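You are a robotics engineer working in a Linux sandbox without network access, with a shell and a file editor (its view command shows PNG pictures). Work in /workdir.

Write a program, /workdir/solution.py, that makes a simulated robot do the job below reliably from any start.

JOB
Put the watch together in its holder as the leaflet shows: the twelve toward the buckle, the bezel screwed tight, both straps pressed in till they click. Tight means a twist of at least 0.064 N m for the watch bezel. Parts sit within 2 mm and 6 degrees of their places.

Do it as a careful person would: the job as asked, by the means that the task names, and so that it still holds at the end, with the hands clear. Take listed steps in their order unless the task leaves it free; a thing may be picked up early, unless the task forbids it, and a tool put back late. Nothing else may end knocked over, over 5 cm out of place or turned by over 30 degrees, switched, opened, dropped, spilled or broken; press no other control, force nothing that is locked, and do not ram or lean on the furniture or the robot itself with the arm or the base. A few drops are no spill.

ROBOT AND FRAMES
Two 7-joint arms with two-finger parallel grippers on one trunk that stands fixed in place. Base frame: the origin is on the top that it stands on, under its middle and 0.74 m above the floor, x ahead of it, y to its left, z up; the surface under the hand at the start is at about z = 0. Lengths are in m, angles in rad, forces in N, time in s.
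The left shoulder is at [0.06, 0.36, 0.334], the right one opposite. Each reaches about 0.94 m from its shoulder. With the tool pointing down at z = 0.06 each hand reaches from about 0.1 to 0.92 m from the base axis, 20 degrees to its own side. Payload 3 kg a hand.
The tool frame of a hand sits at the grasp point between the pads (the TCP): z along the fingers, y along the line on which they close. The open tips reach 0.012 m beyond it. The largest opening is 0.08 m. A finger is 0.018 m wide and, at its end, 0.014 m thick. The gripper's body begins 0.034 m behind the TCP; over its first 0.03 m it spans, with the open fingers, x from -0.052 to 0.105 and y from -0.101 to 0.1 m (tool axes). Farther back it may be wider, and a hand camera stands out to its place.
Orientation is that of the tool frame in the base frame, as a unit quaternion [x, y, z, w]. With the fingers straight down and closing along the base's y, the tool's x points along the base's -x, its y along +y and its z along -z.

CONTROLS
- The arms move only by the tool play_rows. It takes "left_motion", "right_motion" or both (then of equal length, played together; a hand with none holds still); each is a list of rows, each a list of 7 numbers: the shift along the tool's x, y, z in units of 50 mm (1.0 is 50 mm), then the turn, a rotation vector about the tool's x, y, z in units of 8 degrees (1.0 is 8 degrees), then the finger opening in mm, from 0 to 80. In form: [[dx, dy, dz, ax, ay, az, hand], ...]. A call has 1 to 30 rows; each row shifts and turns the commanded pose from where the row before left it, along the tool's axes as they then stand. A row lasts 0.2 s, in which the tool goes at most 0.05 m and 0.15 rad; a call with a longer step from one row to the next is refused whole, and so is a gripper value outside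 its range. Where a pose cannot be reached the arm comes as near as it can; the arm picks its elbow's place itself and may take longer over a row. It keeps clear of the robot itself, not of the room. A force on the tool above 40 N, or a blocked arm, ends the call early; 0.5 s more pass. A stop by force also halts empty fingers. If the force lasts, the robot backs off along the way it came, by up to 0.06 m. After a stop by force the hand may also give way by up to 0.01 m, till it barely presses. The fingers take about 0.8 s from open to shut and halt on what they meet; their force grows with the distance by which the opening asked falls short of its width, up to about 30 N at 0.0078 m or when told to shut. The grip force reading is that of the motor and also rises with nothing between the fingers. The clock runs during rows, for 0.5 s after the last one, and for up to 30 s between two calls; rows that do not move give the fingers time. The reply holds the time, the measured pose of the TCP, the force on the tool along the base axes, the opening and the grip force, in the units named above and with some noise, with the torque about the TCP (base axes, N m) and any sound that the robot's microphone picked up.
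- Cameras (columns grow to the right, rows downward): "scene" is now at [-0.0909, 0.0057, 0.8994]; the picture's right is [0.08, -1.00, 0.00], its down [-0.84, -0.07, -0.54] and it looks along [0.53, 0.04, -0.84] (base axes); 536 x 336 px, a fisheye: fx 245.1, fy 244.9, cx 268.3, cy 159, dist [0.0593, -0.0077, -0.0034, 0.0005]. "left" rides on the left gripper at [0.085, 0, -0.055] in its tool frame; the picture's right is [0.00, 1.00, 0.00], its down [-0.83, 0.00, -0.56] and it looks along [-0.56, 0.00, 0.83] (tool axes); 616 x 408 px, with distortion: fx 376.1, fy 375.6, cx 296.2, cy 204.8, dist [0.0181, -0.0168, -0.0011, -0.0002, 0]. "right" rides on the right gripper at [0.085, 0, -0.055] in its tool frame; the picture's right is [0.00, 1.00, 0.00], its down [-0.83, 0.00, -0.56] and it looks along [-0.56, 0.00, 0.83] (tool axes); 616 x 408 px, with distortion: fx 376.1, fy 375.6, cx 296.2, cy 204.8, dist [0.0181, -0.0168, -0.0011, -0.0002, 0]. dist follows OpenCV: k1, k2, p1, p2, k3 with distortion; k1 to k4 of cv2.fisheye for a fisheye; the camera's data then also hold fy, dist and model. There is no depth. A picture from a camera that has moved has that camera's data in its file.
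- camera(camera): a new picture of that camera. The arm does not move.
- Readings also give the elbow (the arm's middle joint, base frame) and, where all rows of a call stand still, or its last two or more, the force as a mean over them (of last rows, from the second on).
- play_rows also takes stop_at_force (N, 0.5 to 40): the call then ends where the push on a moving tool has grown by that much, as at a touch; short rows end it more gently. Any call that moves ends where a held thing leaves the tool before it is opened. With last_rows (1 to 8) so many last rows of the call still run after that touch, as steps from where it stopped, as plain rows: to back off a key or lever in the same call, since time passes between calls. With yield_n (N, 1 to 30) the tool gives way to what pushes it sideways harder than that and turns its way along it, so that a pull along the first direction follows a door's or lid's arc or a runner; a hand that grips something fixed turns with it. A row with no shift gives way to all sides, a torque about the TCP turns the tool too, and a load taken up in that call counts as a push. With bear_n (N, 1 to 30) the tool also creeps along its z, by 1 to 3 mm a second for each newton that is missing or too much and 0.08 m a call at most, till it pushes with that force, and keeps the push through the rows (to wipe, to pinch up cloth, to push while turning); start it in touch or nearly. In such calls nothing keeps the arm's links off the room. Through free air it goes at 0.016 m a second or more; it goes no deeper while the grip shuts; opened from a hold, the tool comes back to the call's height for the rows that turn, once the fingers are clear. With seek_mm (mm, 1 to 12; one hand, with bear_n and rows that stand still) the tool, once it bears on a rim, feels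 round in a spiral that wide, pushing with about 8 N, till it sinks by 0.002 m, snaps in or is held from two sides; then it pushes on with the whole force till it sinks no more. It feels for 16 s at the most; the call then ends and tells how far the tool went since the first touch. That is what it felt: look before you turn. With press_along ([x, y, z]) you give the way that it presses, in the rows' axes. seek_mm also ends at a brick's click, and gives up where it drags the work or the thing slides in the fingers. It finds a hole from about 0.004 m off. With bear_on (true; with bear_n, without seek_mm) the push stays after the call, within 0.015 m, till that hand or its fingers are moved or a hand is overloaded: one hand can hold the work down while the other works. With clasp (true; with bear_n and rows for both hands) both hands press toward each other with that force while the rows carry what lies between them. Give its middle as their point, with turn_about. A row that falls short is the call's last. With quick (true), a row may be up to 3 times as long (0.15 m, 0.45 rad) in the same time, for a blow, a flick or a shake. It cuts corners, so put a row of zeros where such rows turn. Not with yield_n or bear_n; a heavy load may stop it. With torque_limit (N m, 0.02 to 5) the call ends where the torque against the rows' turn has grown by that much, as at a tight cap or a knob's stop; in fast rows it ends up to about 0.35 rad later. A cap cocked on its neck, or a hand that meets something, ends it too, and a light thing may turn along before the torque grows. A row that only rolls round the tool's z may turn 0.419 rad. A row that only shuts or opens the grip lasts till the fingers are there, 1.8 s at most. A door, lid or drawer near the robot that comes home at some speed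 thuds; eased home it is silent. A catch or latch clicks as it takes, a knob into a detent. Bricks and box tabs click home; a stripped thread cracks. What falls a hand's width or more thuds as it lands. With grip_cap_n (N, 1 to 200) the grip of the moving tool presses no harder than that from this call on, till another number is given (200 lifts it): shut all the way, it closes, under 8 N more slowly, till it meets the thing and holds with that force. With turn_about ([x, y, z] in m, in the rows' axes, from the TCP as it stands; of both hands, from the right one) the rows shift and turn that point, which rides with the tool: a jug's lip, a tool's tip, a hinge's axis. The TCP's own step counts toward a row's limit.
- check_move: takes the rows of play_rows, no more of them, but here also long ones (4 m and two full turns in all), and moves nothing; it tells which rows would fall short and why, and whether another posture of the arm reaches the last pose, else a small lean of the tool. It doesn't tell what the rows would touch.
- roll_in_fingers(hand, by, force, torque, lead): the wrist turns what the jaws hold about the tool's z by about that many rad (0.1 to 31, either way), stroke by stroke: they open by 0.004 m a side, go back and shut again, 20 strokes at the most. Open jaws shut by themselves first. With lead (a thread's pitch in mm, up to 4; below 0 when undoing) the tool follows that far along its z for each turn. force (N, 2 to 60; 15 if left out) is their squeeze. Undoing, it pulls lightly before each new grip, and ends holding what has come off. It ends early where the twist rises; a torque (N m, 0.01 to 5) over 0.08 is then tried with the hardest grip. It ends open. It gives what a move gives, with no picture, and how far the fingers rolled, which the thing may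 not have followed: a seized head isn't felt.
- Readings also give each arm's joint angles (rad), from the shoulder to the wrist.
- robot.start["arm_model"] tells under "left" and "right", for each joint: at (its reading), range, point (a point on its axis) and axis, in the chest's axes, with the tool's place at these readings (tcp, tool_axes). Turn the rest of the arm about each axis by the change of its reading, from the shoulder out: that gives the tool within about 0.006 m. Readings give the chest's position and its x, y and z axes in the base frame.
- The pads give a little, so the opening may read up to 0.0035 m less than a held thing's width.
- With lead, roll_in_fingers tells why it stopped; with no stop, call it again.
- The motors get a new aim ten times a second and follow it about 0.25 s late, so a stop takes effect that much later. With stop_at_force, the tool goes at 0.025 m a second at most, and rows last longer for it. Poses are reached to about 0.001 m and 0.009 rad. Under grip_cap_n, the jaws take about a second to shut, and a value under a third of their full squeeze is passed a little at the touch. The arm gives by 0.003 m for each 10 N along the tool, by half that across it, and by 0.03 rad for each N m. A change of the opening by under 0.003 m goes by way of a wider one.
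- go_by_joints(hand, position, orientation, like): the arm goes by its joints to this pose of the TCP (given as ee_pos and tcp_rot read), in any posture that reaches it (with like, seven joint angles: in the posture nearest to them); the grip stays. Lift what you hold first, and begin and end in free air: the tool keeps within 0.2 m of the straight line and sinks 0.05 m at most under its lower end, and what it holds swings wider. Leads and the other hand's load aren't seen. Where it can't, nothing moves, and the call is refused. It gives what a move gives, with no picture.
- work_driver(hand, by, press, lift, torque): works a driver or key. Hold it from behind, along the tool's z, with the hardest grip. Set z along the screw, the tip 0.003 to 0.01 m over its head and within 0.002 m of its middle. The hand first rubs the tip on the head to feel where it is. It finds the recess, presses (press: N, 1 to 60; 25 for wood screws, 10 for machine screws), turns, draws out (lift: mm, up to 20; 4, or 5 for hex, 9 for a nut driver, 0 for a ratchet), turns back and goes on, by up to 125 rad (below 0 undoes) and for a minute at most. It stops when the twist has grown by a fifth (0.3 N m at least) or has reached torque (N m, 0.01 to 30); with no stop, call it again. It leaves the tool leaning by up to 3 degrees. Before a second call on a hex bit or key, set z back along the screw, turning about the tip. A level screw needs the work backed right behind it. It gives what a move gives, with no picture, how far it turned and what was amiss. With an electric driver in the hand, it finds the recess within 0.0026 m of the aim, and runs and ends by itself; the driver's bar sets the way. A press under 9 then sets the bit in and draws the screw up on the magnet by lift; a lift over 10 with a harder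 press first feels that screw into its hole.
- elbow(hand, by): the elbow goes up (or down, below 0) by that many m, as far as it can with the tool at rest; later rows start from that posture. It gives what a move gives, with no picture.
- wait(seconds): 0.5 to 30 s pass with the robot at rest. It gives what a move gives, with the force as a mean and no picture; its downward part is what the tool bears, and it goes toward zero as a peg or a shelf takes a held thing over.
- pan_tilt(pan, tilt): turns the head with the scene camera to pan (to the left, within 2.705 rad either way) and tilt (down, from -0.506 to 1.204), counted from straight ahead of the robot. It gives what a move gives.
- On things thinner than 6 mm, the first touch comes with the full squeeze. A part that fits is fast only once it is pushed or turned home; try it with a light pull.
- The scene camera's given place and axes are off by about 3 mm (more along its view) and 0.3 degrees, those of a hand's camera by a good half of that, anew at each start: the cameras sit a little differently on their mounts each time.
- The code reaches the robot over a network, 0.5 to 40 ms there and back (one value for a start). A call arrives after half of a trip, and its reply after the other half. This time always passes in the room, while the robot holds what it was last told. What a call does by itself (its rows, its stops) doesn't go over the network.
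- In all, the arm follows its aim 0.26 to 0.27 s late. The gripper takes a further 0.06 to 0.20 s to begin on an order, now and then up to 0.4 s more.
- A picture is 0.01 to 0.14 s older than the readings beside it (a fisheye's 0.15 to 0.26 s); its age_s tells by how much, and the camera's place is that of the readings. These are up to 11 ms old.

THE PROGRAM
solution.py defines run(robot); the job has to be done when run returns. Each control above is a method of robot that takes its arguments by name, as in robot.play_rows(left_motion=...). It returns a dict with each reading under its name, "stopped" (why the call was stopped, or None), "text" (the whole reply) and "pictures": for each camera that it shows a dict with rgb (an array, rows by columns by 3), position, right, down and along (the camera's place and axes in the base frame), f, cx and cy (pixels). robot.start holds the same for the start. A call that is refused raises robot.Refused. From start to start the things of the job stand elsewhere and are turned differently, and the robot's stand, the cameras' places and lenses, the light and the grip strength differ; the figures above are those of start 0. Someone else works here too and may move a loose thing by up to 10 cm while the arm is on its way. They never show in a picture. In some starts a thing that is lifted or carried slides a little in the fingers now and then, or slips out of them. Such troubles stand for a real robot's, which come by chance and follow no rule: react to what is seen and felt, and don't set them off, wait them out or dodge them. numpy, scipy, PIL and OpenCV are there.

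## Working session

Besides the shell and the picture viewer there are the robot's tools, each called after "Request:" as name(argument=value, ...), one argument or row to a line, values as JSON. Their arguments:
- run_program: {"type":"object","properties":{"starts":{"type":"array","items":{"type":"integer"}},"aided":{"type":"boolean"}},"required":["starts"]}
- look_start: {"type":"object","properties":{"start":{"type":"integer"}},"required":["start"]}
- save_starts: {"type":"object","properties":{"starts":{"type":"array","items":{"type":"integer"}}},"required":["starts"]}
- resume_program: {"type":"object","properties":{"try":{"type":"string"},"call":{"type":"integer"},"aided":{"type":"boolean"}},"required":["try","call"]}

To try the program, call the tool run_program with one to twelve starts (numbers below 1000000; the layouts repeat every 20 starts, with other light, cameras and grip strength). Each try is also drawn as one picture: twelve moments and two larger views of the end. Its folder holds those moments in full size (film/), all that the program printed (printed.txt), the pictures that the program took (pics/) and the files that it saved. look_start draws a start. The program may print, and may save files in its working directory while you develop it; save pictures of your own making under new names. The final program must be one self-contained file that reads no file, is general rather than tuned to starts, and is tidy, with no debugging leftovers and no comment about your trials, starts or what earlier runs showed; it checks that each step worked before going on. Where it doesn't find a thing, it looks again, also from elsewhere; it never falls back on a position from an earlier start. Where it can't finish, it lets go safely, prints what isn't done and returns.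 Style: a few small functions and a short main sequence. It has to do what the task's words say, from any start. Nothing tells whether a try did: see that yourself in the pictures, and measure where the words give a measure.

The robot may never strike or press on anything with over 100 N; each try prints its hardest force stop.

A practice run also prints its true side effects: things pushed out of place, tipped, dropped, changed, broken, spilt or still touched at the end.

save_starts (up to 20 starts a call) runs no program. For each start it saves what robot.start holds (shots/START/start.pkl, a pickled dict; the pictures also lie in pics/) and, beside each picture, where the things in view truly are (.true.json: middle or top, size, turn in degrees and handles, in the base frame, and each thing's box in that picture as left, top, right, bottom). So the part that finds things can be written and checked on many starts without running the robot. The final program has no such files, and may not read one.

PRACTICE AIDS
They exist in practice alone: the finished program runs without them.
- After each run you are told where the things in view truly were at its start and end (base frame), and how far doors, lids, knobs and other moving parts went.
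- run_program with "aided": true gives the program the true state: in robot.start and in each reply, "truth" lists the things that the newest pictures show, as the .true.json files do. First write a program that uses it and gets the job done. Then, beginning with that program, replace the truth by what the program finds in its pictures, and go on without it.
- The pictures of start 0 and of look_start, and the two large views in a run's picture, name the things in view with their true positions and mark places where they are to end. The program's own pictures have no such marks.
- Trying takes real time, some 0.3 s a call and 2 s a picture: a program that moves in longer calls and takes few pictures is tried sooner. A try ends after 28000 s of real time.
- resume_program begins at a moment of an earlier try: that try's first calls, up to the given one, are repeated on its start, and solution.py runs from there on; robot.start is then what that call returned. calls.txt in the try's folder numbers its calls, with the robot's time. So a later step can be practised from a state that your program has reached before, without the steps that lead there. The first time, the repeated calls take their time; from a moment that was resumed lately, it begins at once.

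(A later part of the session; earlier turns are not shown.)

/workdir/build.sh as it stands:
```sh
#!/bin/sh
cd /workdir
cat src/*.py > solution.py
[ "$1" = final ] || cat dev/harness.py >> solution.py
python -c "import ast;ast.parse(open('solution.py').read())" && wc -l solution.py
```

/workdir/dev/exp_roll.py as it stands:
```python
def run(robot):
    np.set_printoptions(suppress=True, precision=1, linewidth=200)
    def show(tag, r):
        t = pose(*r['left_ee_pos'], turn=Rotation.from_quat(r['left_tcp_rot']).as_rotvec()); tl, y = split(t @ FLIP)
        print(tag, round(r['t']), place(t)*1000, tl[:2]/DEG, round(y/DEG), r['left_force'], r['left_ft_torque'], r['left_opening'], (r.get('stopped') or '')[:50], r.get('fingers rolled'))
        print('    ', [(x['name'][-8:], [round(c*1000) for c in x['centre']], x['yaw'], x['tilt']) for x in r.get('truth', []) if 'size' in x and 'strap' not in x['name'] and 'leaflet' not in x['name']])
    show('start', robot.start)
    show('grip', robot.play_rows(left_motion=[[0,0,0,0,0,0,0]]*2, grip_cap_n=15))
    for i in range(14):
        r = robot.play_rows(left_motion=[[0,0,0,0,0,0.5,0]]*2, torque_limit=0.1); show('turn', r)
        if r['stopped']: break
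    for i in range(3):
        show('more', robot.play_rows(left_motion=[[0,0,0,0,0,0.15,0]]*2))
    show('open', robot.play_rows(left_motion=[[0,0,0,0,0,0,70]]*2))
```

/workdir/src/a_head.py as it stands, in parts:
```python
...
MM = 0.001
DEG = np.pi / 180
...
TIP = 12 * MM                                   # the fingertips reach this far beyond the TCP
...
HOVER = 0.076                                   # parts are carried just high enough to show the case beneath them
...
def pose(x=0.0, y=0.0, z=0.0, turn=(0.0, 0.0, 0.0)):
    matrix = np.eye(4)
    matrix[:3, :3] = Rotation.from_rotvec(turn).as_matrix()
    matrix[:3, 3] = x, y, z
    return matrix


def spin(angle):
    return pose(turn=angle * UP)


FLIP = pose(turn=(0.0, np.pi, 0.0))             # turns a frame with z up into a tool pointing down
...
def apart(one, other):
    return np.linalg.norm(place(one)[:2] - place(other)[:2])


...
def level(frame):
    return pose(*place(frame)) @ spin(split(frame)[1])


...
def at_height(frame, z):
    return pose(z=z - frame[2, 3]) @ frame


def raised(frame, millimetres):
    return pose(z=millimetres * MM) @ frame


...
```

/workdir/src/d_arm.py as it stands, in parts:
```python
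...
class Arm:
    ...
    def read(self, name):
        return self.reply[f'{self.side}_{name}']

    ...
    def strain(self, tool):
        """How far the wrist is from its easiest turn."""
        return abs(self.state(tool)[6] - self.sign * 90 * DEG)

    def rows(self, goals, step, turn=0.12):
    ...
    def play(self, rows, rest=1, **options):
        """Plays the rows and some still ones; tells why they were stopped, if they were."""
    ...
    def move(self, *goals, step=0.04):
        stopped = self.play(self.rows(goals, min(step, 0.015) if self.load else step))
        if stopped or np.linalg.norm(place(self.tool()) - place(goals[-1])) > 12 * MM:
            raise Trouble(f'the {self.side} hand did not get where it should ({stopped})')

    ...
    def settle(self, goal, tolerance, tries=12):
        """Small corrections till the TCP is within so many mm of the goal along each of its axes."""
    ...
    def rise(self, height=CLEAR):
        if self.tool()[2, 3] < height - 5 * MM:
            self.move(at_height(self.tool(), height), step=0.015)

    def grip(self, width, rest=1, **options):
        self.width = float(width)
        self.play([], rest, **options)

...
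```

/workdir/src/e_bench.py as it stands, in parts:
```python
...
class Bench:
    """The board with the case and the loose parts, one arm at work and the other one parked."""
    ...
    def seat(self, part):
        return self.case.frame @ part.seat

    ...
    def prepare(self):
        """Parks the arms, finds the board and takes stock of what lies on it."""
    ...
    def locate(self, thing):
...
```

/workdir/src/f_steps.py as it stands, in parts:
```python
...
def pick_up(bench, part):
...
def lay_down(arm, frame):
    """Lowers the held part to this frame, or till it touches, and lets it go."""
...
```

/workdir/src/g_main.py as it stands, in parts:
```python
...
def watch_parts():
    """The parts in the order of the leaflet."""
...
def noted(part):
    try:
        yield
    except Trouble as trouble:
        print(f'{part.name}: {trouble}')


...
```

View /workdir/pics/z.png

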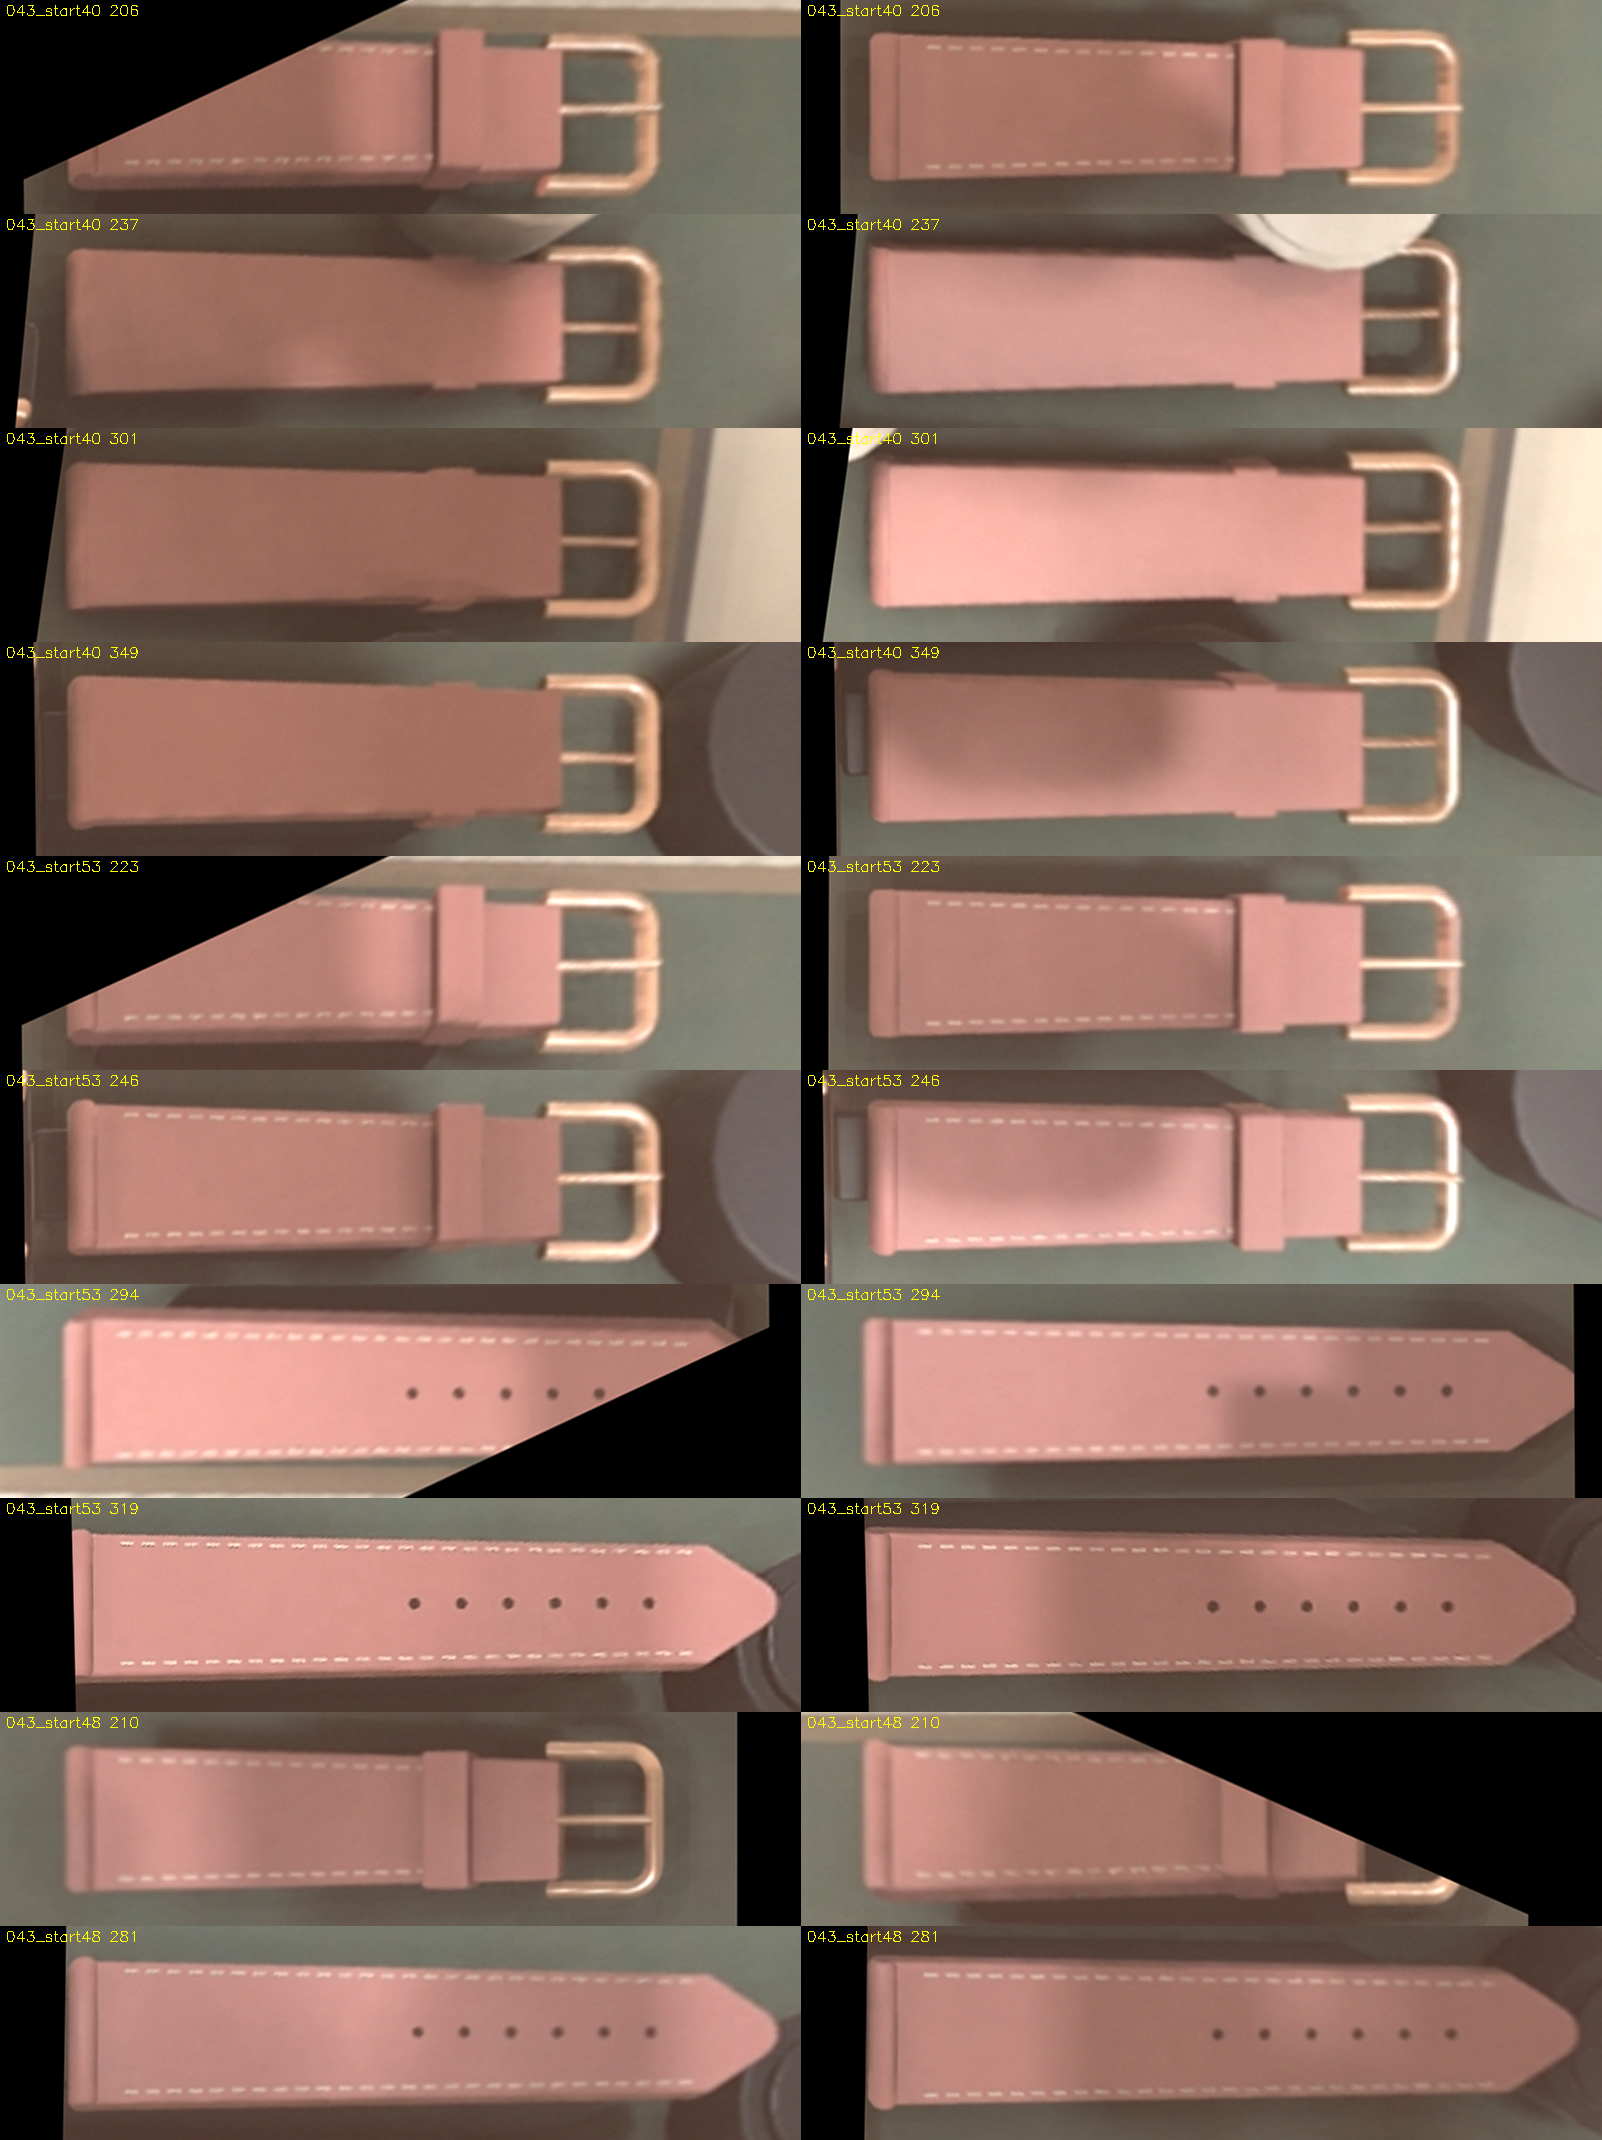

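```bash
cd /workdir; cat dev/exp_hover.py | head -40; cat runs/035_start8/printed.txt runs/036_start8/printed.txt | cut -c1-200 | head -40; sed -n 326,332p runs/043_start54/calls.txt
cat > solution.py <<'EOF'
import numpy as np
def run(robot):
    def show(tag, r):
        t = [(t['centre'], t['yaw'], t['tilt']) for t in r.get('truth') or [] if t['name'] == 'long watch strap' and 'size' in t]
        print(tag, r['t'], np.round(np.array(r['right_ee_pos']) * 1000, 1), r['right_opening'], r['right_finger_force'], r['right_force'], r.get('stopped'), t)
    show('start', robot.start)
    r = robot.play_rows(right_motion=[[0, 0, -0.05, 0, 0, 0, 0]] * 4 + [[0] * 7], stop_at_force=5)
    show('lift', r); print(r['text'])
    for k in range(4):
        show('wait', robot.play_rows(right_motion=[[0] * 7] * 2))
EOF
```

```text
# ======== experiment: pictures from just over the seat
_aim = aim
def aim(bench, part):
    arm = bench.arm; ids = []
    for z in (0.09, 0.078, 0.07, 0.062):
        arm.move(at_height(bench.case.frame @ part.seat @ inverse(part.held), z))
        ids.append(arm.look().picture['_id'])
    held = part.held
    tool = _aim(bench, part)
    _SHOTS.append(dict(hover=part.name, views=ids, held=held, refit=part.held, case=bench.case.frame, n=_ST['n']))
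    return tool
2 yaw -21.8 [0.04, 0.0, 0.01] [0.4, -0.5, -0.6] 0.0468 None None {'vement': -91.0, ' bezel': -61.0, 'h case': -90.0, ' board': -90.0}
2 yaw -23.9 [-0.01, 0.01, 0.02] [0.7, 0.2, -0.5] 0.0468 None None {'vement': -91.0, ' bezel': -63.0, 'h case': -90.0, ' board': -90.0}
2 yaw -25.9 [-0.02, -0.03, 0.02] [2.7, 0.6, 0.0] 0.0467 None None {'vement': -91.0, ' bezel': -65.0, 'h case': -90.0, ' board': -90.0}
2 yaw -27.7 [-0.05, -0.01, 0.0] [1.2, -0.6, -0.5] 0.0467 None None {'vement': -92.0, ' bezel': -67.0, 'h case': -91.0, ' board': -90.0}
2 yaw -29.9 [-0.01, 0.02, 0.0] [-0.5, 0.8, 1.2] 0.0466 None None {'vement': -91.0, ' bezel': -67.0, 'h case': -90.0, ' board': -90.0}
2 yaw -31.7 [0.03, 0.0, 0.0] [0.5, 0.2, -0.3] 0.0465 None None {'vement': -92.0, ' bezel': -68.0, 'h case': -91.0, ' board': -90.0}
2 yaw -33.8 [0.03, 0.0, 0.06] [0.6, -0.3, -0.7] 0.0462 None None {'vement': -92.0, ' bezel': -69.0, 'h case': -91.0, ' board': -90.0}
2 yaw -35.7 [-0.01, 0.01, 0.02] [1.0, 0.5, -0.1] 0.0462 None None {'vement': -92.0, ' bezel': -71.0, 'h case': -91.0, ' board': -90.0}
2 yaw -37.9 [0.01, -0.01, 0.0] [0.4, 0.0, 0.0] 0.0462 None None {'vement': -92.0, ' bezel': -73.0, 'h case': -91.0, ' board': -90.0}
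2 yaw -39.9 [-0.01, 0.01, 0.05] [0.8, -0.1, -0.3] 0.0462 None None {'vement': -92.0, ' bezel': -75.0, 'h case': -91.0, ' board': -90.0}
2 yaw -41.6 [-0.01, 0.01, 0.05] [0.5, 0.3, -0.3] 0.0462 None None {'vement': -92.0, ' bezel': -76.0, 'h case': -91.0, ' board': -90.0}
2 yaw -43.7 [-0.03, -0.02, 0.03] [1.4, -0.5, 0.6] 0.0462 None None {'vement': -92.0, ' bezel': -79.0, 'h case': -91.0, ' board': -90.0}
2 yaw -45.6 [0.03, 0.03, 0.08] [0.3, -0.3, -0.1] 0.0462 None None {'vement': -92.0, ' bezel': -80.0, 'h case': -91.0, ' board': -90.0}
2 yaw -47.6 [0.0, 0.03, 0.1] [0.5, -0.2, -0.4] 0.0462 None None {'vement': -92.0, ' bezel': -83.0, 'h case': -91.0, ' board': -90.0}
2 yaw -49.5 [-0.02, -0.04, 0.08] [-0.1, -0.3, 0.1] 0.0462 None None {'vement': -92.0, ' bezel': -84.0, 'h case': -91.0, ' board': -90.0}
2 yaw -51.4 [-0.03, 0.01, 0.09] [-0.4, 0.9, 0.9] 0.0462 None None {'vement': -92.0, ' bezel': -86.0, 'h case': -91.0, ' board': -90.0}
2 yaw -53.5 [-0.01, 0.01, 0.09] [0.3, -0.7, -0.1] 0.0462 None None {'vement': -92.0, ' bezel': -88.0, 'h case': -91.0, ' board': -90.0}
2 yaw -55.8 [-0.01, -0.03, 0.1] [-0.4, 0.2, -0.3] 0.0462 None None {'vement': -92.0, ' bezel': -90.0, 'h case': -91.0, ' board': -90.0}
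0 yaw -55.8 [-0.02, 0.02, 0.02] [-0.2, 0.3, -0.2] 0.0614 None None {'vement': -92.0, ' bezel': -90.0, 'h case': -91.0, ' board': -90.0}
0 yaw -55.8 [0.01, 0.01, -0.01] [-0.3, 0.3, -0.5] 0.0463 None None {'vement': -92.0, ' bezel': -90.0, 'h case': -91.0, ' board': -90.0}
0 yaw -55.8 [0.0, 0.02, -0.01] [0.5, -0.4, 0.4] 0.0463 None None {'vement': -92.0, ' bezel': -90.0, 'h case': -91.0, ' board': -90.0}
-2 yaw -54.0 [0.0, -0.03, 0.01] [0.4, 0.4, -0.2] 0.0463 None None {'vement': -90.0, ' bezel': -88.0, 'h case': -89.0, ' board': -90.0}
-2 yaw -52.1 [0.02, 0.02, -0.14] [-1.0, -0.5, 0.4] 0.0463 None None {'vement': -90.0, ' bezel': -86.0, 'h case': -89.0, ' board': -90.0}
-2 yaw -50.3 [-0.01, 0.0, -0.09] [0.1, 0.6, 0.1] 0.0463 None None {'vement': -90.0, ' bezel': -85.0, 'h case': -89.0, ' board': -90.0}
-2 yaw -47.9 [0.0, -0.01, -0.09] [0.3, 0.3, 0.8] 0.0463 None None {'vement': -90.0, ' bezel': -82.0, 'h case': -89.0, ' board': -90.0}
-2 yaw -46.1 [0.01, 0.01, -0.09] [-0.4, 0.5, 0.4] 0.0463 None None {'vement': -90.0, ' bezel': -80.0, 'h case': -89.0, ' board': -90.0}
-2 yaw -44.2 [0.0, 0.0, -0.08] [0.2, -0.4, 0.1] 0.0463 None None {'vement': -90.0, ' bezel': -79.0, 'h case': -89.0, ' board': -90.0}
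-2 yaw -42.1 [-0.02, 0.01, -0.07] [-0.7, 0.1, -0.2] 0.0463 None None {'vement': -90.0, ' bezel': -76.0, 'h case': -89.0, ' board': -90.0}
-2 yaw -40.2 [-0.01, -0.02, -0.09] [0.5, 0.0, -0.6] 0.0463 None None {'vement': -90.0, ' bezel': -75.0, 'h case': -89.0, ' board': -90.0}
-2 yaw -38.1 [0.02, 0.02, -0.07] [0.3, -0.3, 0.2] 0.0463 None None {'vement': -90.0, ' bezel': -72.0, 'h case': -89.0, ' board': -90.0}
-2 yaw -36.1 [0.02, -0.01, -0.08] [-0.8, 0.3, 0.4] 0.0463 None None {'vement': -90.0, ' bezel': -70.0, 'h case': -89.0, ' board': -90.0}
-2 yaw -34.1 [0.0, 0.02, -0.03] [-0.7, -0.7, 0.6] 0.0463 None None {'vement': -90.0, ' bezel': -68.0, 'h case': -89.0, ' board': -90.0}
-2 yaw -31.9 [0.01, -0.02, -0.03] [0.5, -0.9, 0.1] 0.0463 None None {'vement': -90.0, ' bezel': -66.0, 'h case': -89.0, ' board': -90.0}
-2 yaw -29.9 [0.02, 0.01, 0.0] [0.2, 0.9, -0.3] 0.0463 None None {'vement': -90.0, ' bezel': -64.0, 'h case': -89.0, ' board': -90.0}
-2 yaw -27.9 [0.03, -0.01, 0.0] [-0.2, 0.9, 0.9] 0.0463 None None {'vement': -90.0, ' bezel': -62.0, 'h case': -89.0, ' board': -90.0}
-2 yaw -25.8 [-0.01, 0.02, -0.01] [0.0, 0.7, -0.5] 0.0463 None None {'vement': -90.0, ' bezel': -60.0, 'h case': -89.0, ' board': -90.0}
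-2 yaw -23.8 [0.03, 0.0, 0.01] [-0.4, 0.4, 1.1] 0.0463 None None {'vement': -90.0, ' bezel': -58.0, 'h case': -89.0, ' board': -90.0}
7.5 yaw -27.3 [0.01, 0.02, -0.01] [0.2, 0.6, -0.1] 0.0468  None ement -92 glass -91 bezel -66  case -90 board -90
7.5 yaw -34.6 [-0.01, 0.01, 0.03] [-0.9, 1.6, 0.3] 0.0466  None ement -92 glass -91 bezel -71  case -91 board -90
7.5 yaw -42.3 [0.01, 0.0, 0.01] [0.5, 0.1, -0.2] 0.0462  None ement -92 glass -91 bezel -77  case -91 board -90
326 433.0 s play_rows
327 433.9 s play_rows
328 434.9 s play_rows
329 436.8 s play_rows
330 439.0 s play_rows
331 440.2 s play_rows
332 441.3 s play_rows
```

Request:
resume_program(
  try="043_start54",
  call=329,
  aided=true,
)

```text
start 54: the program ran to its end; ended at 444 s after 5 calls; force stops 0; side effects: none; picture: runs/044_start54/film.png
truly, at the start (base frame, m): watch movement middle [0.303, 0.3, 0.026], turned -115.0 degrees; watch bezel middle [0.243, 0.032, 0.027], turned -90.0 degrees; buckle strap middle [0.367, 0.087, 0.024], turned -90.0 degrees; long watch strap middle [0.367, 0.311, 0.023], turned -90.0 degrees; watch leaflet middle [0.53, 0.145, 0.133], turned -86.0 degrees; watch board middle [0.288, 0.2, 0.018], turned -90.0 degrees; open watch case middle [0.236, 0.2, 0.035], turned -90.0 degrees; pink polishing cloth middle [0.341, -0.284, 0.04]; cloth basket middle [0.423, -0.3, 0.04], turned -90.0 degrees
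truly, at the end (base frame, m): watch movement middle [0.237, 0.204, 0.034], turned -91.0 degrees; dial rim middle [0.237, 0.204, 0.038], turned -89.0 degrees; watch glass middle [0.237, 0.204, 0.04], turned -89.0 degrees; watch bezel middle [0.236, 0.204, 0.04], turned -91.0 degrees; buckle strap middle [0.234, 0.135, 0.036], turned -94.0 degrees; long watch strap middle [0.262, 0.298, 0.011], turned -85.0 degrees; open watch case middle [0.234, 0.204, 0.035], turned -91.0 degrees; watch board middle [0.286, 0.203, 0.018], turned -91.0 degrees; watch leaflet middle [0.53, 0.145, 0.133], turned -86.0 degrees
start 438.1 [243.7 259.5  43.6] 0.0 24.8 [-0.2, -0.5, 0.2] None [([0.262, 0.298, 0.011], -85.0, 179)]
lift 439.7 [243.6 260.1  53.8] 0.0 25.1 [0.4, 0.0, -0.4] None [([0.262, 0.298, 0.011], -85.0, 179)]
t: 439.7
left_ee_pos: [0.3998, 0.4199, 0.5799]
left_tcp_rot: [-0.001, 1.0, 0.0, 0.001]
left_force: [0.7, 0.3, 0.2]
left_ft_torque: [0.03, 0.02, 0.0]
left_opening: 0.0803
left_finger_force: 0.0
left_joint angles: [0.113, -0.607, -0.18, 1.997, -0.103, 1.742, -0.052]
left_elbow: [-0.0541, 0.3882, 0.6387]
right_ee_pos: [0.2436, 0.2601, 0.0538]
right_tcp_rot: [-0.676, 0.737, -0.003, -0.005]
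right_force: [0.4, 0.0, -0.4]
right_ft_torque: [-0.04, 0.01, 0.0]
right_opening: 0.0
right_finger_force: 25.1
right_joint angles: [0.934, 0.747, 0.372, 1.792, -0.403, 0.688, 0.049]
right_elbow: [0.1978, -0.1268, 0.5101]
right joints allow a turn about the tool's z of: [1.571, -3.84]
chest position: [0.0, 0.0001, 0.334]
chest axes: [[1.0, 0.0, 0.0], [0.0, 1.0, 0.0], [0.0, 0.0, 1.0]]
head pan, tilt: [0.15, 1.15]
wait 440.6 [243.6 260.2  53.7] 0.0 24.8 [-0.5, -0.9, 0.3] None [([0.262, 0.298, 0.011], -85.0, 179)]
wait 441.6 [243.6 260.2  53.7] 0.0 25.7 [0.3, 0.4, 0.2] None [([0.262, 0.298, 0.011], -85.0, 179)]
wait 442.5 [243.6 260.2  53.7] 0.0 25.4 [-0.2, 0.1, 0.2] None [([0.262, 0.298, 0.011], -85.0, 179)]
wait 443.5 [243.6 260.2  53.7] 0.0 25.4 [0.3, 0.4, 0.4] None [([0.262, 0.298, 0.011], -85.0, 179)]
```

```bash
cd /workdir; cat > dev/exp_grip.py <<'EOF'

# ======== experiment: how steady is the edge grip on a strap
def _run(robot):
    parts = watch_parts(); bench = Bench(robot, parts); bench.prepare()
    part = parts[6]; key = 'long watch strap'
    bench.locate(part); pick_up(bench, part); lay_down(bench.arm, bench.seat(part) @ pose(x=12 * MM)); bench.arm.rise()
    arm = bench.arm
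    def truth(): return _ST['truth_now'].get(key)
    for rep in range(4):
        for depth, lean, squeeze in ((-2, 0, 12), (-6, 0, 12), (-2, 10, 12), (-6, 10, 12), (-2, 0, 25), (-6, 0, 25), (-2, 10, 25), (-6, 10, 25)):
            arm.rise()
            if not bench.locate(part) or apart(part.frame, bench.seat(part)) > 25 * MM: print('gone', truth()); return
            tool = level(part.frame @ pose(24 * MM, 0, depth * MM)) @ FLIP @ pose(turn=(lean * DEG, 0, 0)) @ pose(z=-TIP)
            if arm.strain(tool) > np.pi / 2: tool = tool @ spin(np.pi)
            arm.width = 34.0; arm.move(at_height(tool, HOVER)); arm.move(tool, step=0.008); arm.settle(tool, (1, 0.5, 0.7))
            arm.grip(0, grip_cap_n=squeeze); o = [arm.read('opening')]; low = arm.tool(); t = [truth()[4]]
            arm.play(arm.rows([raised(low, 10)], 0.003)); o.append(arm.read('opening')); t.append(truth()[4])
            for k in range(2): arm.play([], rest=20); o.append(arm.read('opening')); t.append(truth()[4])
            z = truth()[2]
            arm.play(arm.rows([low], 0.003)); arm.grip(34)
            print(depth, lean, squeeze, np.array(o) * 1000, 'tilt', t, 'z', z, arm.reply['stopped'], truth())
EOF
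./build.sh; cat dev/exp_grip.py >> solution.py
```

```text
1043 solution.py
```

Request:
run_program(
  starts=[54,63],
  aided=true,
)

```text
start 54: the program crashed; ended at 133 s after 91 calls; force stops 0; side effects: none; picture: runs/045_start54/film.png
truly, at the start (base frame, m): watch movement middle [0.303, 0.3, 0.026], turned -115.0 degrees; watch bezel middle [0.243, 0.032, 0.027], turned -90.0 degrees; buckle strap middle [0.367, 0.087, 0.024], turned -90.0 degrees; long watch strap middle [0.367, 0.311, 0.023], turned -90.0 degrees; watch leaflet middle [0.53, 0.145, 0.133], turned -86.0 degrees; watch board middle [0.288, 0.2, 0.018], turned -90.0 degrees; open watch case middle [0.236, 0.2, 0.035], turned -90.0 degrees; pink polishing cloth middle [0.341, -0.284, 0.04]; cloth basket middle [0.423, -0.3, 0.04], turned -90.0 degrees
truly, at the end (base frame, m): movement spacer ring middle [0.24, 0.365, 0.025], turned -90.0 degrees; watch movement middle [0.301, 0.3, 0.026], turned -115.0 degrees; watch glass middle [0.311, 0.2, 0.024], turned -90.0 degrees; watch bezel middle [0.242, 0.032, 0.027], turned -90.0 degrees; long watch strap middle [0.234, 0.292, 0.033], turned -92.0 degrees; open watch case middle [0.234, 0.2, 0.035], turned -90.0 degrees; watch board middle [0.286, 0.2, 0.018], turned -90.0 degrees; watch leaflet middle [0.53, 0.145, 0.133], turned -86.0 degrees
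-2 0 12 [ 20.8  11.6   0.    0. ] tilt [np.float64(0.0), np.float64(0.0), np.float64(0.0), np.float64(0.0)] z 33.0 None [234. 293.  33. -92.   0.]
-6 0 12 [ 20.5  20.3  20.3  20.3] tilt [np.float64(1.0), np.float64(0.0), np.float64(1.0), np.float64(1.0)] z 43.0 None [234. 292.  33. -92.   0.]
calls 91 robot s 133 real s 173
Traceback (most recent call last):
  File "solution.py", line 1039, in run
    try: _run(_Spy(robot))
         ~~~~^^^^^^^^^^^^^
  File "solution.py", line 1058, in _run
    arm.width = 34.0; arm.move(at_height(tool, HOVER)); arm.move(tool, step=0.008); arm.settle(tool, (1, 0.5, 0.7))
                                                        ~~~~~~~~^^^^^^^^^^^^^^^^^^
  File "solution.py", line 395, in move
    raise Trouble(f'the {self.side} hand did not get where it should ({stopped})')
<run_path>.Trouble: the right hand did not get where it should (None)

start 63: the program ran to its end; ended at 848 s after 536 calls; force stops 0; side effects: none; picture: runs/045_start63/film.png
truly, at the start (base frame, m): watch movement middle [0.253, 0.2, 0.026], turned -115.0 degrees; watch bezel middle [0.193, -0.068, 0.027], turned -90.0 degrees; buckle strap middle [0.317, -0.013, 0.024], turned -90.0 degrees; long watch strap middle [0.317, 0.211, 0.023], turned -90.0 degrees; watch leaflet middle [0.473, 0.01, 0.133], turned -87.0 degrees; watch board middle [0.238, 0.1, 0.018], turned -90.0 degrees; open watch case middle [0.186, 0.1, 0.035], turned -90.0 degrees
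truly, at the end (base frame, m): watch movement middle [0.247, 0.2, 0.026], turned -114.0 degrees; watch glass middle [0.258, 0.1, 0.024], turned -89.0 degrees; long watch strap middle [0.183, 0.2, 0.033], turned -95.0 degrees; open watch case middle [0.181, 0.099, 0.035], turned -89.0 degrees; watch board middle [0.233, 0.1, 0.018], turned -89.0 degrees; watch leaflet middle [0.473, 0.01, 0.133], turned -87.0 degrees
 tilt [np.float64(0.0), np.float64(0.0), np.float64(0.0), np.float64(0.0)] z 44.0 None [185. 192.  33. -92.   0.]
-2 0 12 [ 20.5  20.3  20.3  20.3] tilt [np.float64(0.0), np.float64(0.0), np.float64(0.0), np.float64(0.0)] z 44.0 None [185. 193.  33. -92.   0.]
-6 0 12 [ 20.4  20.4  20.4  20.4] tilt [np.float64(0.0), np.float64(0.0), np.float64(0.0), np.float64(0.0)] z 43.0 None [184. 194.  33. -92.   0.]
-2 10 12 [ 20.3  20.3  20.3  20.3] tilt [np.float64(0.0), np.float64(0.0), np.float64(0.0), np.float64(0.0)] z 44.0 None [184. 194.  33. -92.   0.]
-6 10 12 [ 20.5  20.6  20.6  20.6] tilt [np.float64(0.0), np.float64(0.0), np.float64(0.0), np.float64(0.0)] z 43.0 None [184. 195.  33. -92.   0.]
-2 0 25 [ 20.1  20.   20.   20. ] tilt [np.float64(0.0), np.float64(0.0), np.float64(0.0), np.float64(0.0)] z 43.0 None [184. 196.  33. -92.   0.]
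-6 0 25 [ 19.9  19.9  19.9  19.9] tilt [np.float64(0.0), np.float64(0.0), np.float64(0.0), np.float64(0.0)] z 43.0 None [185. 196.  33. -92.   0.]
-2 10 25 [ 20.  20.  20.  20.] tilt [np.float64(0.0), np.float64(0.0), np.float64(0.0), np.float64(0.0)] z 41.0 None [184. 197.  33. -93.   0.]
-6 10 25 [ 20.3  20.3  20.3  20.3] tilt [np.float64(0.0), np.float64(0.0), np.float64(0.0), np.float64(0.0)] z 43.0 None [184. 197.  33. -93.   0.]
-2 0 12 [ 20.6  20.6  20.6  20.6] tilt [np.float64(1.0), np.float64(1.0), np.float64(1.0), np.float64(1.0)] z 43.0 None [184. 198.  33. -94.   0.]
-6 0 12 [ 20.5  20.5  20.5  20.5] tilt [np.float64(0.0), np.float64(0.0), np.float64(0.0), np.float64(0.0)] z 44.0 None [184. 197.  33. -94.   0.]
-2 10 12 [ 20.6  20.6  20.6  20.6] tilt [np.float64(0.0), np.float64(0.0), np.float64(0.0), np.float64(0.0)] z 43.0 None [183. 198.  33. -94.   0.]
-6 10 12 [ 20.5  20.3  20.3  20.3] tilt [np.float64(0.0), np.float64(0.0), np.float64(0.0), np.float64(0.0)] z 43.0 None [184. 198.  33. -94.   0.]
-2 0 25 [ 20.3  20.3  20.3  20.3] tilt [np.float64(1.0), np.float64(1.0), np.float64(1.0), np.float64(1.0)] z 42.0 None [183. 199.  33. -94.   0.]
-6 0 25 [ 20.  20.  20.  20.] tilt [np.float64(0.0), np.float64(0.0), np.float64(0.0), np.float64(0.0)] z 43.0 None [183. 198.  33. -94.   0.]
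-2 10 25 [ 20.3  20.3  20.3  20.3] tilt [np.float64(0.0), np.float64(0.0), np.float64(0.0), np.float64(0.0)] z 44.0 None [183. 200.  33. -95.   0.]
-6 10 25 [ 20.3  20.2  20.2  20.2] tilt [np.float64(0.0), np.float64(0.0), np.float64(0.0), np.float64(0.0)] z 43.0 None [183. 200.  33. -95.   0.]
calls 536 robot s 848 real s 1097
```

```bash
cd /workdir; tail -32 runs/045_start54/log.txt | cut -c1-200 | head -24; python - <<'EOF'
s=open('dev/exp_grip.py').read()
s=s.replace("((-2, 0, 12), (-6, 0, 12), (-2, 10, 12), (-6, 10, 12), (-2, 0, 25), (-6, 0, 25), (-2, 10, 25), (-6, 10, 25))","((-6, 0, 12), (-2, 0, 12)) * 3")
s=s.replace("z = truth()[2]","z = truth()[2] - arm.tool()[2, 3] * 1000")
s=s.replace("'tilt', t, 'z', z,","'tilt', np.array(t), 'z', round(z, 1), 'tool', round(low[2, 3] * 1000, 1),")
s=s.replace("rest=20","rest=5")
open('dev/exp_grip.py','w').write(s)
EOF
./build.sh; cat dev/exp_grip.py >> solution.py
```

```text
[ 30   64s]         truth long watch strap [239. 289.  70. -90.   1.]
[ 31   66s]     settle right 1 calls, err [ 1.1 -0.3 -1.2] at [237.3 260.2  77.2  -0.1  -4.6  90.1] 
[ 32   70s]         truth long watch strap [237. 292.  33. -90.   1.]
[ 32   70s]     feel right 1 calls, err [-1.5  0.4  0.2] at [236.7 262.8  40.7   0.1  -4.6  90.1] 
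[ 33   72s]     grip 32 0.0327 0.1 [-1.1, -0.6, -0.2] [-0.02, 0.02, 0.02] right [ 1.3  0.7 -0.   1.8 -0.1  0.6 -0.2]
[ 45   78s]   fit LONG_STRAP [237.5 238.3  31.   -0.    2.7  89.9] q=0.94 moved [ 0.  -0.1  0.4] [-0.2  2.6 -0.3] q0=0.92
[ 50   85s]     settle right 3 calls, err [-0.5 -0.3  0.4] at [237.8 262.8  40.6  -0.   -0.2  89.5] 
[ 51   87s]     grip 0 0.0208 9.0 [-0.6, -0.1, 0.3] [0.01, 0.03, -0.01] right [ 1.3  0.7  0.   1.8 -0.   0.6 -0.3]
[ 53   89s]     play_rows stopped in row 1 (right hand): the held thing left the tool HEARD None [ 237.1  263.    50.9] [0.7, -0.4, 0.3] [0.02, 0.02, 0.0] 0.0 [ 1.3  0.7  0.   1.8 -0.   0.6 -0.3]
[ 56   97s]         truth long watch strap [234. 293.  33. -92.   0.]
[ 56   97s]     grip 34 0.034 0.1 [-0.3, -0.3, -0.1] [0.0, 0.0, -0.03] right [ 1.3  0.7  0.   1.8 -0.   0.6 -0.2]
[ 69  104s]   fit LONG_STRAP [ 231.9  239.1   30.4    0.3    2.9   87.5] q=0.94 moved [-5.7  0.8 -0.6] [ 0.2  0.3 -2.4] q0=0.33
[ 71  108s]     settle right 0 calls, err [ 0.5  0.2  0.6] at [232.4 262.6  35.9  -0.2  -0.2  87.6] 
[ 72  110s]     grip 0 0.0205 9.1 [4.0, 0.9, 0.0] [-0.01, 0.0, 0.05] right [ 1.3  0.7  0.   1.8 -0.   0.6 -0.2]
[ 73  112s]         truth movement spacer ring [240. 365.  25. -90.   0.]
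[ 73  112s]         truth watch movement [ 301.  300.   26. -115.    0.]
[ 73  112s]         truth long watch strap [233. 294.  43. -91.   0.]
[ 73  112s]         truth open watch case [234. 200.  35. -90.   0.]
[ 73  112s]         truth watch board [286. 200.  18. -90.   0.]
[ 76  123s]         truth long watch strap [234. 292.  33. -92.   1.]
[ 77  124s]     grip 34 0.0345 0.1 [1.3, 0.2, 1.0] [0.0, -0.02, 0.01] right [ 1.3  0.7  0.   1.8 -0.   0.6 -0.2]
[ 89  130s]   fit LONG_STRAP [ 232.4  238.9   29.7    0.5    3.5   88.2] q=0.94 moved [ 0.5 -0.2 -0.8] [ 0.3  0.6  0.7] q0=0.90
last seen
   watch movement: [ 301.  300.   26. -115.    0.]
1043 solution.py
```

Request:
run_program(
  starts=[54,40],
  aided=true,
)

```text
start 54: the program crashed; ended at 69 s after 29 calls; force stops 0; side effects: none; picture: runs/046_start54/film.png
truly, at the start (base frame, m): watch movement middle [0.303, 0.3, 0.026], turned -115.0 degrees; watch bezel middle [0.243, 0.032, 0.027], turned -90.0 degrees; buckle strap middle [0.367, 0.087, 0.024], turned -90.0 degrees; long watch strap middle [0.367, 0.311, 0.023], turned -90.0 degrees; watch leaflet middle [0.53, 0.145, 0.133], turned -86.0 degrees; watch board middle [0.288, 0.2, 0.018], turned -90.0 degrees; open watch case middle [0.236, 0.2, 0.035], turned -90.0 degrees; pink polishing cloth middle [0.341, -0.284, 0.04]; cloth basket middle [0.423, -0.3, 0.04], turned -90.0 degrees
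truly, at the end (base frame, m): watch movement middle [0.303, 0.3, 0.026], turned -115.0 degrees; watch glass middle [0.313, 0.2, 0.024], turned -90.0 degrees; watch bezel middle [0.243, 0.032, 0.027], turned -90.0 degrees; buckle strap middle [0.367, 0.087, 0.024], turned -90.0 degrees; long watch strap middle [0.367, 0.311, 0.023], turned -90.0 degrees; watch board middle [0.288, 0.2, 0.018], turned -90.0 degrees; open watch case middle [0.236, 0.2, 0.035], turned -90.0 degrees; watch leaflet middle [0.53, 0.145, 0.133], turned -86.0 degrees
calls 29 robot s 69 real s 111
Traceback (most recent call last):
  File "solution.py", line 1039, in run
    try: _run(_Spy(robot))
         ~~~~^^^^^^^^^^^^^
  File "solution.py", line 1049, in _run
    bench.locate(part); pick_up(bench, part); lay_down(bench.arm, bench.seat(part) @ pose(x=12 * MM)); bench.arm.rise()
                        ~~~~~~~^^^^^^^^^^^^^
  File "solution.py", line 1024, in g
    r = f(*a, **k)
  File "solution.py", line 688, in pick_up
    if arm.feel(raised(arm.tool(), 10), force=5):
       ~~~~~~~~^^^^^^^^^^^^^^^^^^^^^^^^^^^^^^^^^
  File "solution.py", line 1024, in g
    r = f(*a, **k)
  File "solution.py", line 399, in feel
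    return bool(self.play(self.rows([goal], step), stop_at_force=force))
                ~~~~~~~~~^^^^^^^^^^^^^^^^^^^^^^^^^^^^^^^^^^^^^^^^^^^^^^
  File "solution.py", line 389, in play
    raise Trouble('it slipped out of the fingers')
<run_path>.Trouble: it slipped out of the fingers

start 40: the program ran to its end; ended at 505 s after 410 calls; force stops 0; side effects: none; picture: runs/046_start40/film.png
truly, at the start (base frame, m): watch movement middle [0.303, 0.1, 0.026], turned -115.0 degrees; watch bezel middle [0.243, -0.168, 0.027], turned -90.0 degrees; buckle strap middle [0.367, -0.113, 0.024], turned -90.0 degrees; long watch strap middle [0.367, 0.111, 0.023], turned -90.0 degrees; watch leaflet middle [0.549, -0.047, 0.133], turned -81.0 degrees; cloth basket middle [0.423, -0.5, 0.04], turned -90.0 degrees; pink polishing cloth middle [0.341, -0.484, 0.04]; purple display cloth middle [0.487, -0.548, 0.034]; watch board middle [0.288, 0.0, 0.018], turned -90.0 degrees
truly, at the end (base frame, m): watch movement middle [0.303, 0.1, 0.026], turned -115.0 degrees; watch glass middle [0.313, 0.0, 0.024], turned -90.0 degrees; watch bezel middle [0.243, -0.168, 0.027], turned -90.0 degrees; long watch strap middle [0.238, 0.09, 0.033], turned -89.0 degrees; open watch case middle [0.236, 0.0, 0.035], turned -90.0 degrees; watch board middle [0.288, 0.0, 0.018], turned -90.0 degrees; watch leaflet middle [0.549, -0.047, 0.133], turned -81.0 degrees
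e [237.  88.  33. -91.   0.]
-2 0 12 [ 20.1  20.1  20.1  20.1] tilt [ 0.  0.  0.  0.] z -7.3 tool 40.6 None [237.  89.  33. -91.   0.]
-6 0 12 [ 20.4  20.4  20.4  20.4] tilt [ 0.  0.  0.  0.] z -3.7 tool 36.7 None [237.  89.  33. -91.   0.]
-2 0 12 [ 20.6  20.6  20.6  20.6] tilt [ 0.  0.  0.  0.] z -6.7 tool 40.0 None [237.  89.  33. -91.   0.]
-6 0 12 [ 20.2  20.2  20.2  20.2] tilt [ 0.  0.  0.  0.] z -3.6 tool 36.9 None [237.  90.  33. -91.   0.]
-2 0 12 [ 20.7  20.7  20.7  20.7] tilt [ 0.  0.  0.  0.] z -7.2 tool 39.9 None [238.  90.  33. -90.   0.]
-6 0 12 [ 20.2  20.2  20.2  20.2] tilt [ 0.  0.  0.  0.] z -2.5 tool 36.0 None [239.  89.  33. -90.   0.]
-2 0 12 [ 20.3  20.3  20.3  20.3] tilt [ 0.  0.  0.  0.] z -7.1 tool 40.6 None [239.  89.  33. -90.   0.]
-6 0 12 [ 20.6  20.6  20.6  20.6] tilt [ 0.  0.  0.  0.] z -2.4 tool 35.8 None [238.  89.  33. -90.   0.]
-2 0 12 [ 20.3  20.4  20.4  20.4] tilt [ 0.  0.  0.  0.] z -7.6 tool 40.7 None [238.  89.  33. -90.   0.]
-6 0 12 [ 20.4  20.4  20.4  20.4] tilt [ 0.  0.  0.  0.] z -3.9 tool 37.2 None [239.  89.  33. -90.   0.]
-2 0 12 [ 20.6  20.6  20.6  20.6] tilt [ 0.  0.  0.  0.] z -7.5 tool 40.8 None [239.  88.  33. -90.   0.]
-6 0 12 [ 20.3  20.3  20.3  20.3] tilt [ 0.  0.  0.  0.] z -4.0 tool 37.5 None [238.  88.  33. -90.   0.]
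-2 0 12 [ 20.7  20.7  20.7  20.7] tilt [ 0.  0.  0.  0.] z -7.4 tool 40.1 None [238.  89.  33. -90.   0.]
-6 0 12 [ 20.4  20.4  20.4  20.4] tilt [ 0.  0.  0.  0.] z -3.0 tool 36.4 None [238.  88.  33. -89.   0.]
-2 0 12 [ 20.7  20.7  20.7  20.7] tilt [ 0.  0.  0.  0.] z -7.1 tool 40.7 None [239.  89.  33. -89.   0.]
-6 0 12 [ 20.2  20.2  20.2  20.2] tilt [ 1.  1.  1.  1.] z -2.7 tool 36.2 None [239.  89.  33. -89.   0.]
-2 0 12 [ 20.4  20.4  20.4  20.4] tilt [ 0.  0.  0.  0.] z -7.0 tool 40.6 None [239.  89.  33. -89.   0.]
-6 0 12 [ 20.5  20.5  20.5  20.5] tilt [ 1.  1.  1.  1.] z -2.4 tool 36.0 None [238.  88.  33. -90.   0.]
-2 0 12 [ 20.1  20.1  20.1  20.1] tilt [ 0.  0.  0.  1.] z -6.7 tool 40.3 None [238.  88.  33. -89.   0.]
-6 0 12 [ 20.7  20.7  20.7  20.7] tilt [ 0.  0.  0.  0.] z -3.1 tool 36.4 None [237.  88.  33. -89.   0.]
-2 0 12 [ 20.6  20.6  20.6  20.6] tilt [ 0.  0.  0.  0.] z -6.9 tool 40.2 None [237.  88.  33. -89.   0.]
-6 0 12 [ 20.3  20.3  20.3  20.3] tilt [ 0.  0.  0.  0.] z -4.1 tool 37.1 None [238.  89.  33. -89.   0.]
-2 0 12 [ 20.7  20.7  20.7  20.7] tilt [ 0.  0.  0.  0.] z -7.7 tool 40.8 None [238.  90.  33. -89.   0.]
calls 410 robot s 505 real s 701
```

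```bash
cd /workdir; python - <<'EOF'
s=open('dev/exp_grip.py').read()
s=s.replace("    bench.locate(part); pick_up(bench, part); lay_down(bench.arm, bench.seat(part) @ pose(x=12 * MM)); bench.arm.rise()\n",
"""    part.grips = [(24, 0, -6)]
    for k in range(5):
        with noted(part):
            bench.locate(part); pick_up(bench, part); lay_down(bench.arm, bench.seat(part) @ pose(x=12 * MM)); bench.arm.rise()
            break
""")
s=s.replace("range(4)","range(3)")
open('dev/exp_grip.py','w').write(s)
EOF
./build.sh; cat dev/exp_grip.py >> solution.py
```

```text
1043 solution.py
```

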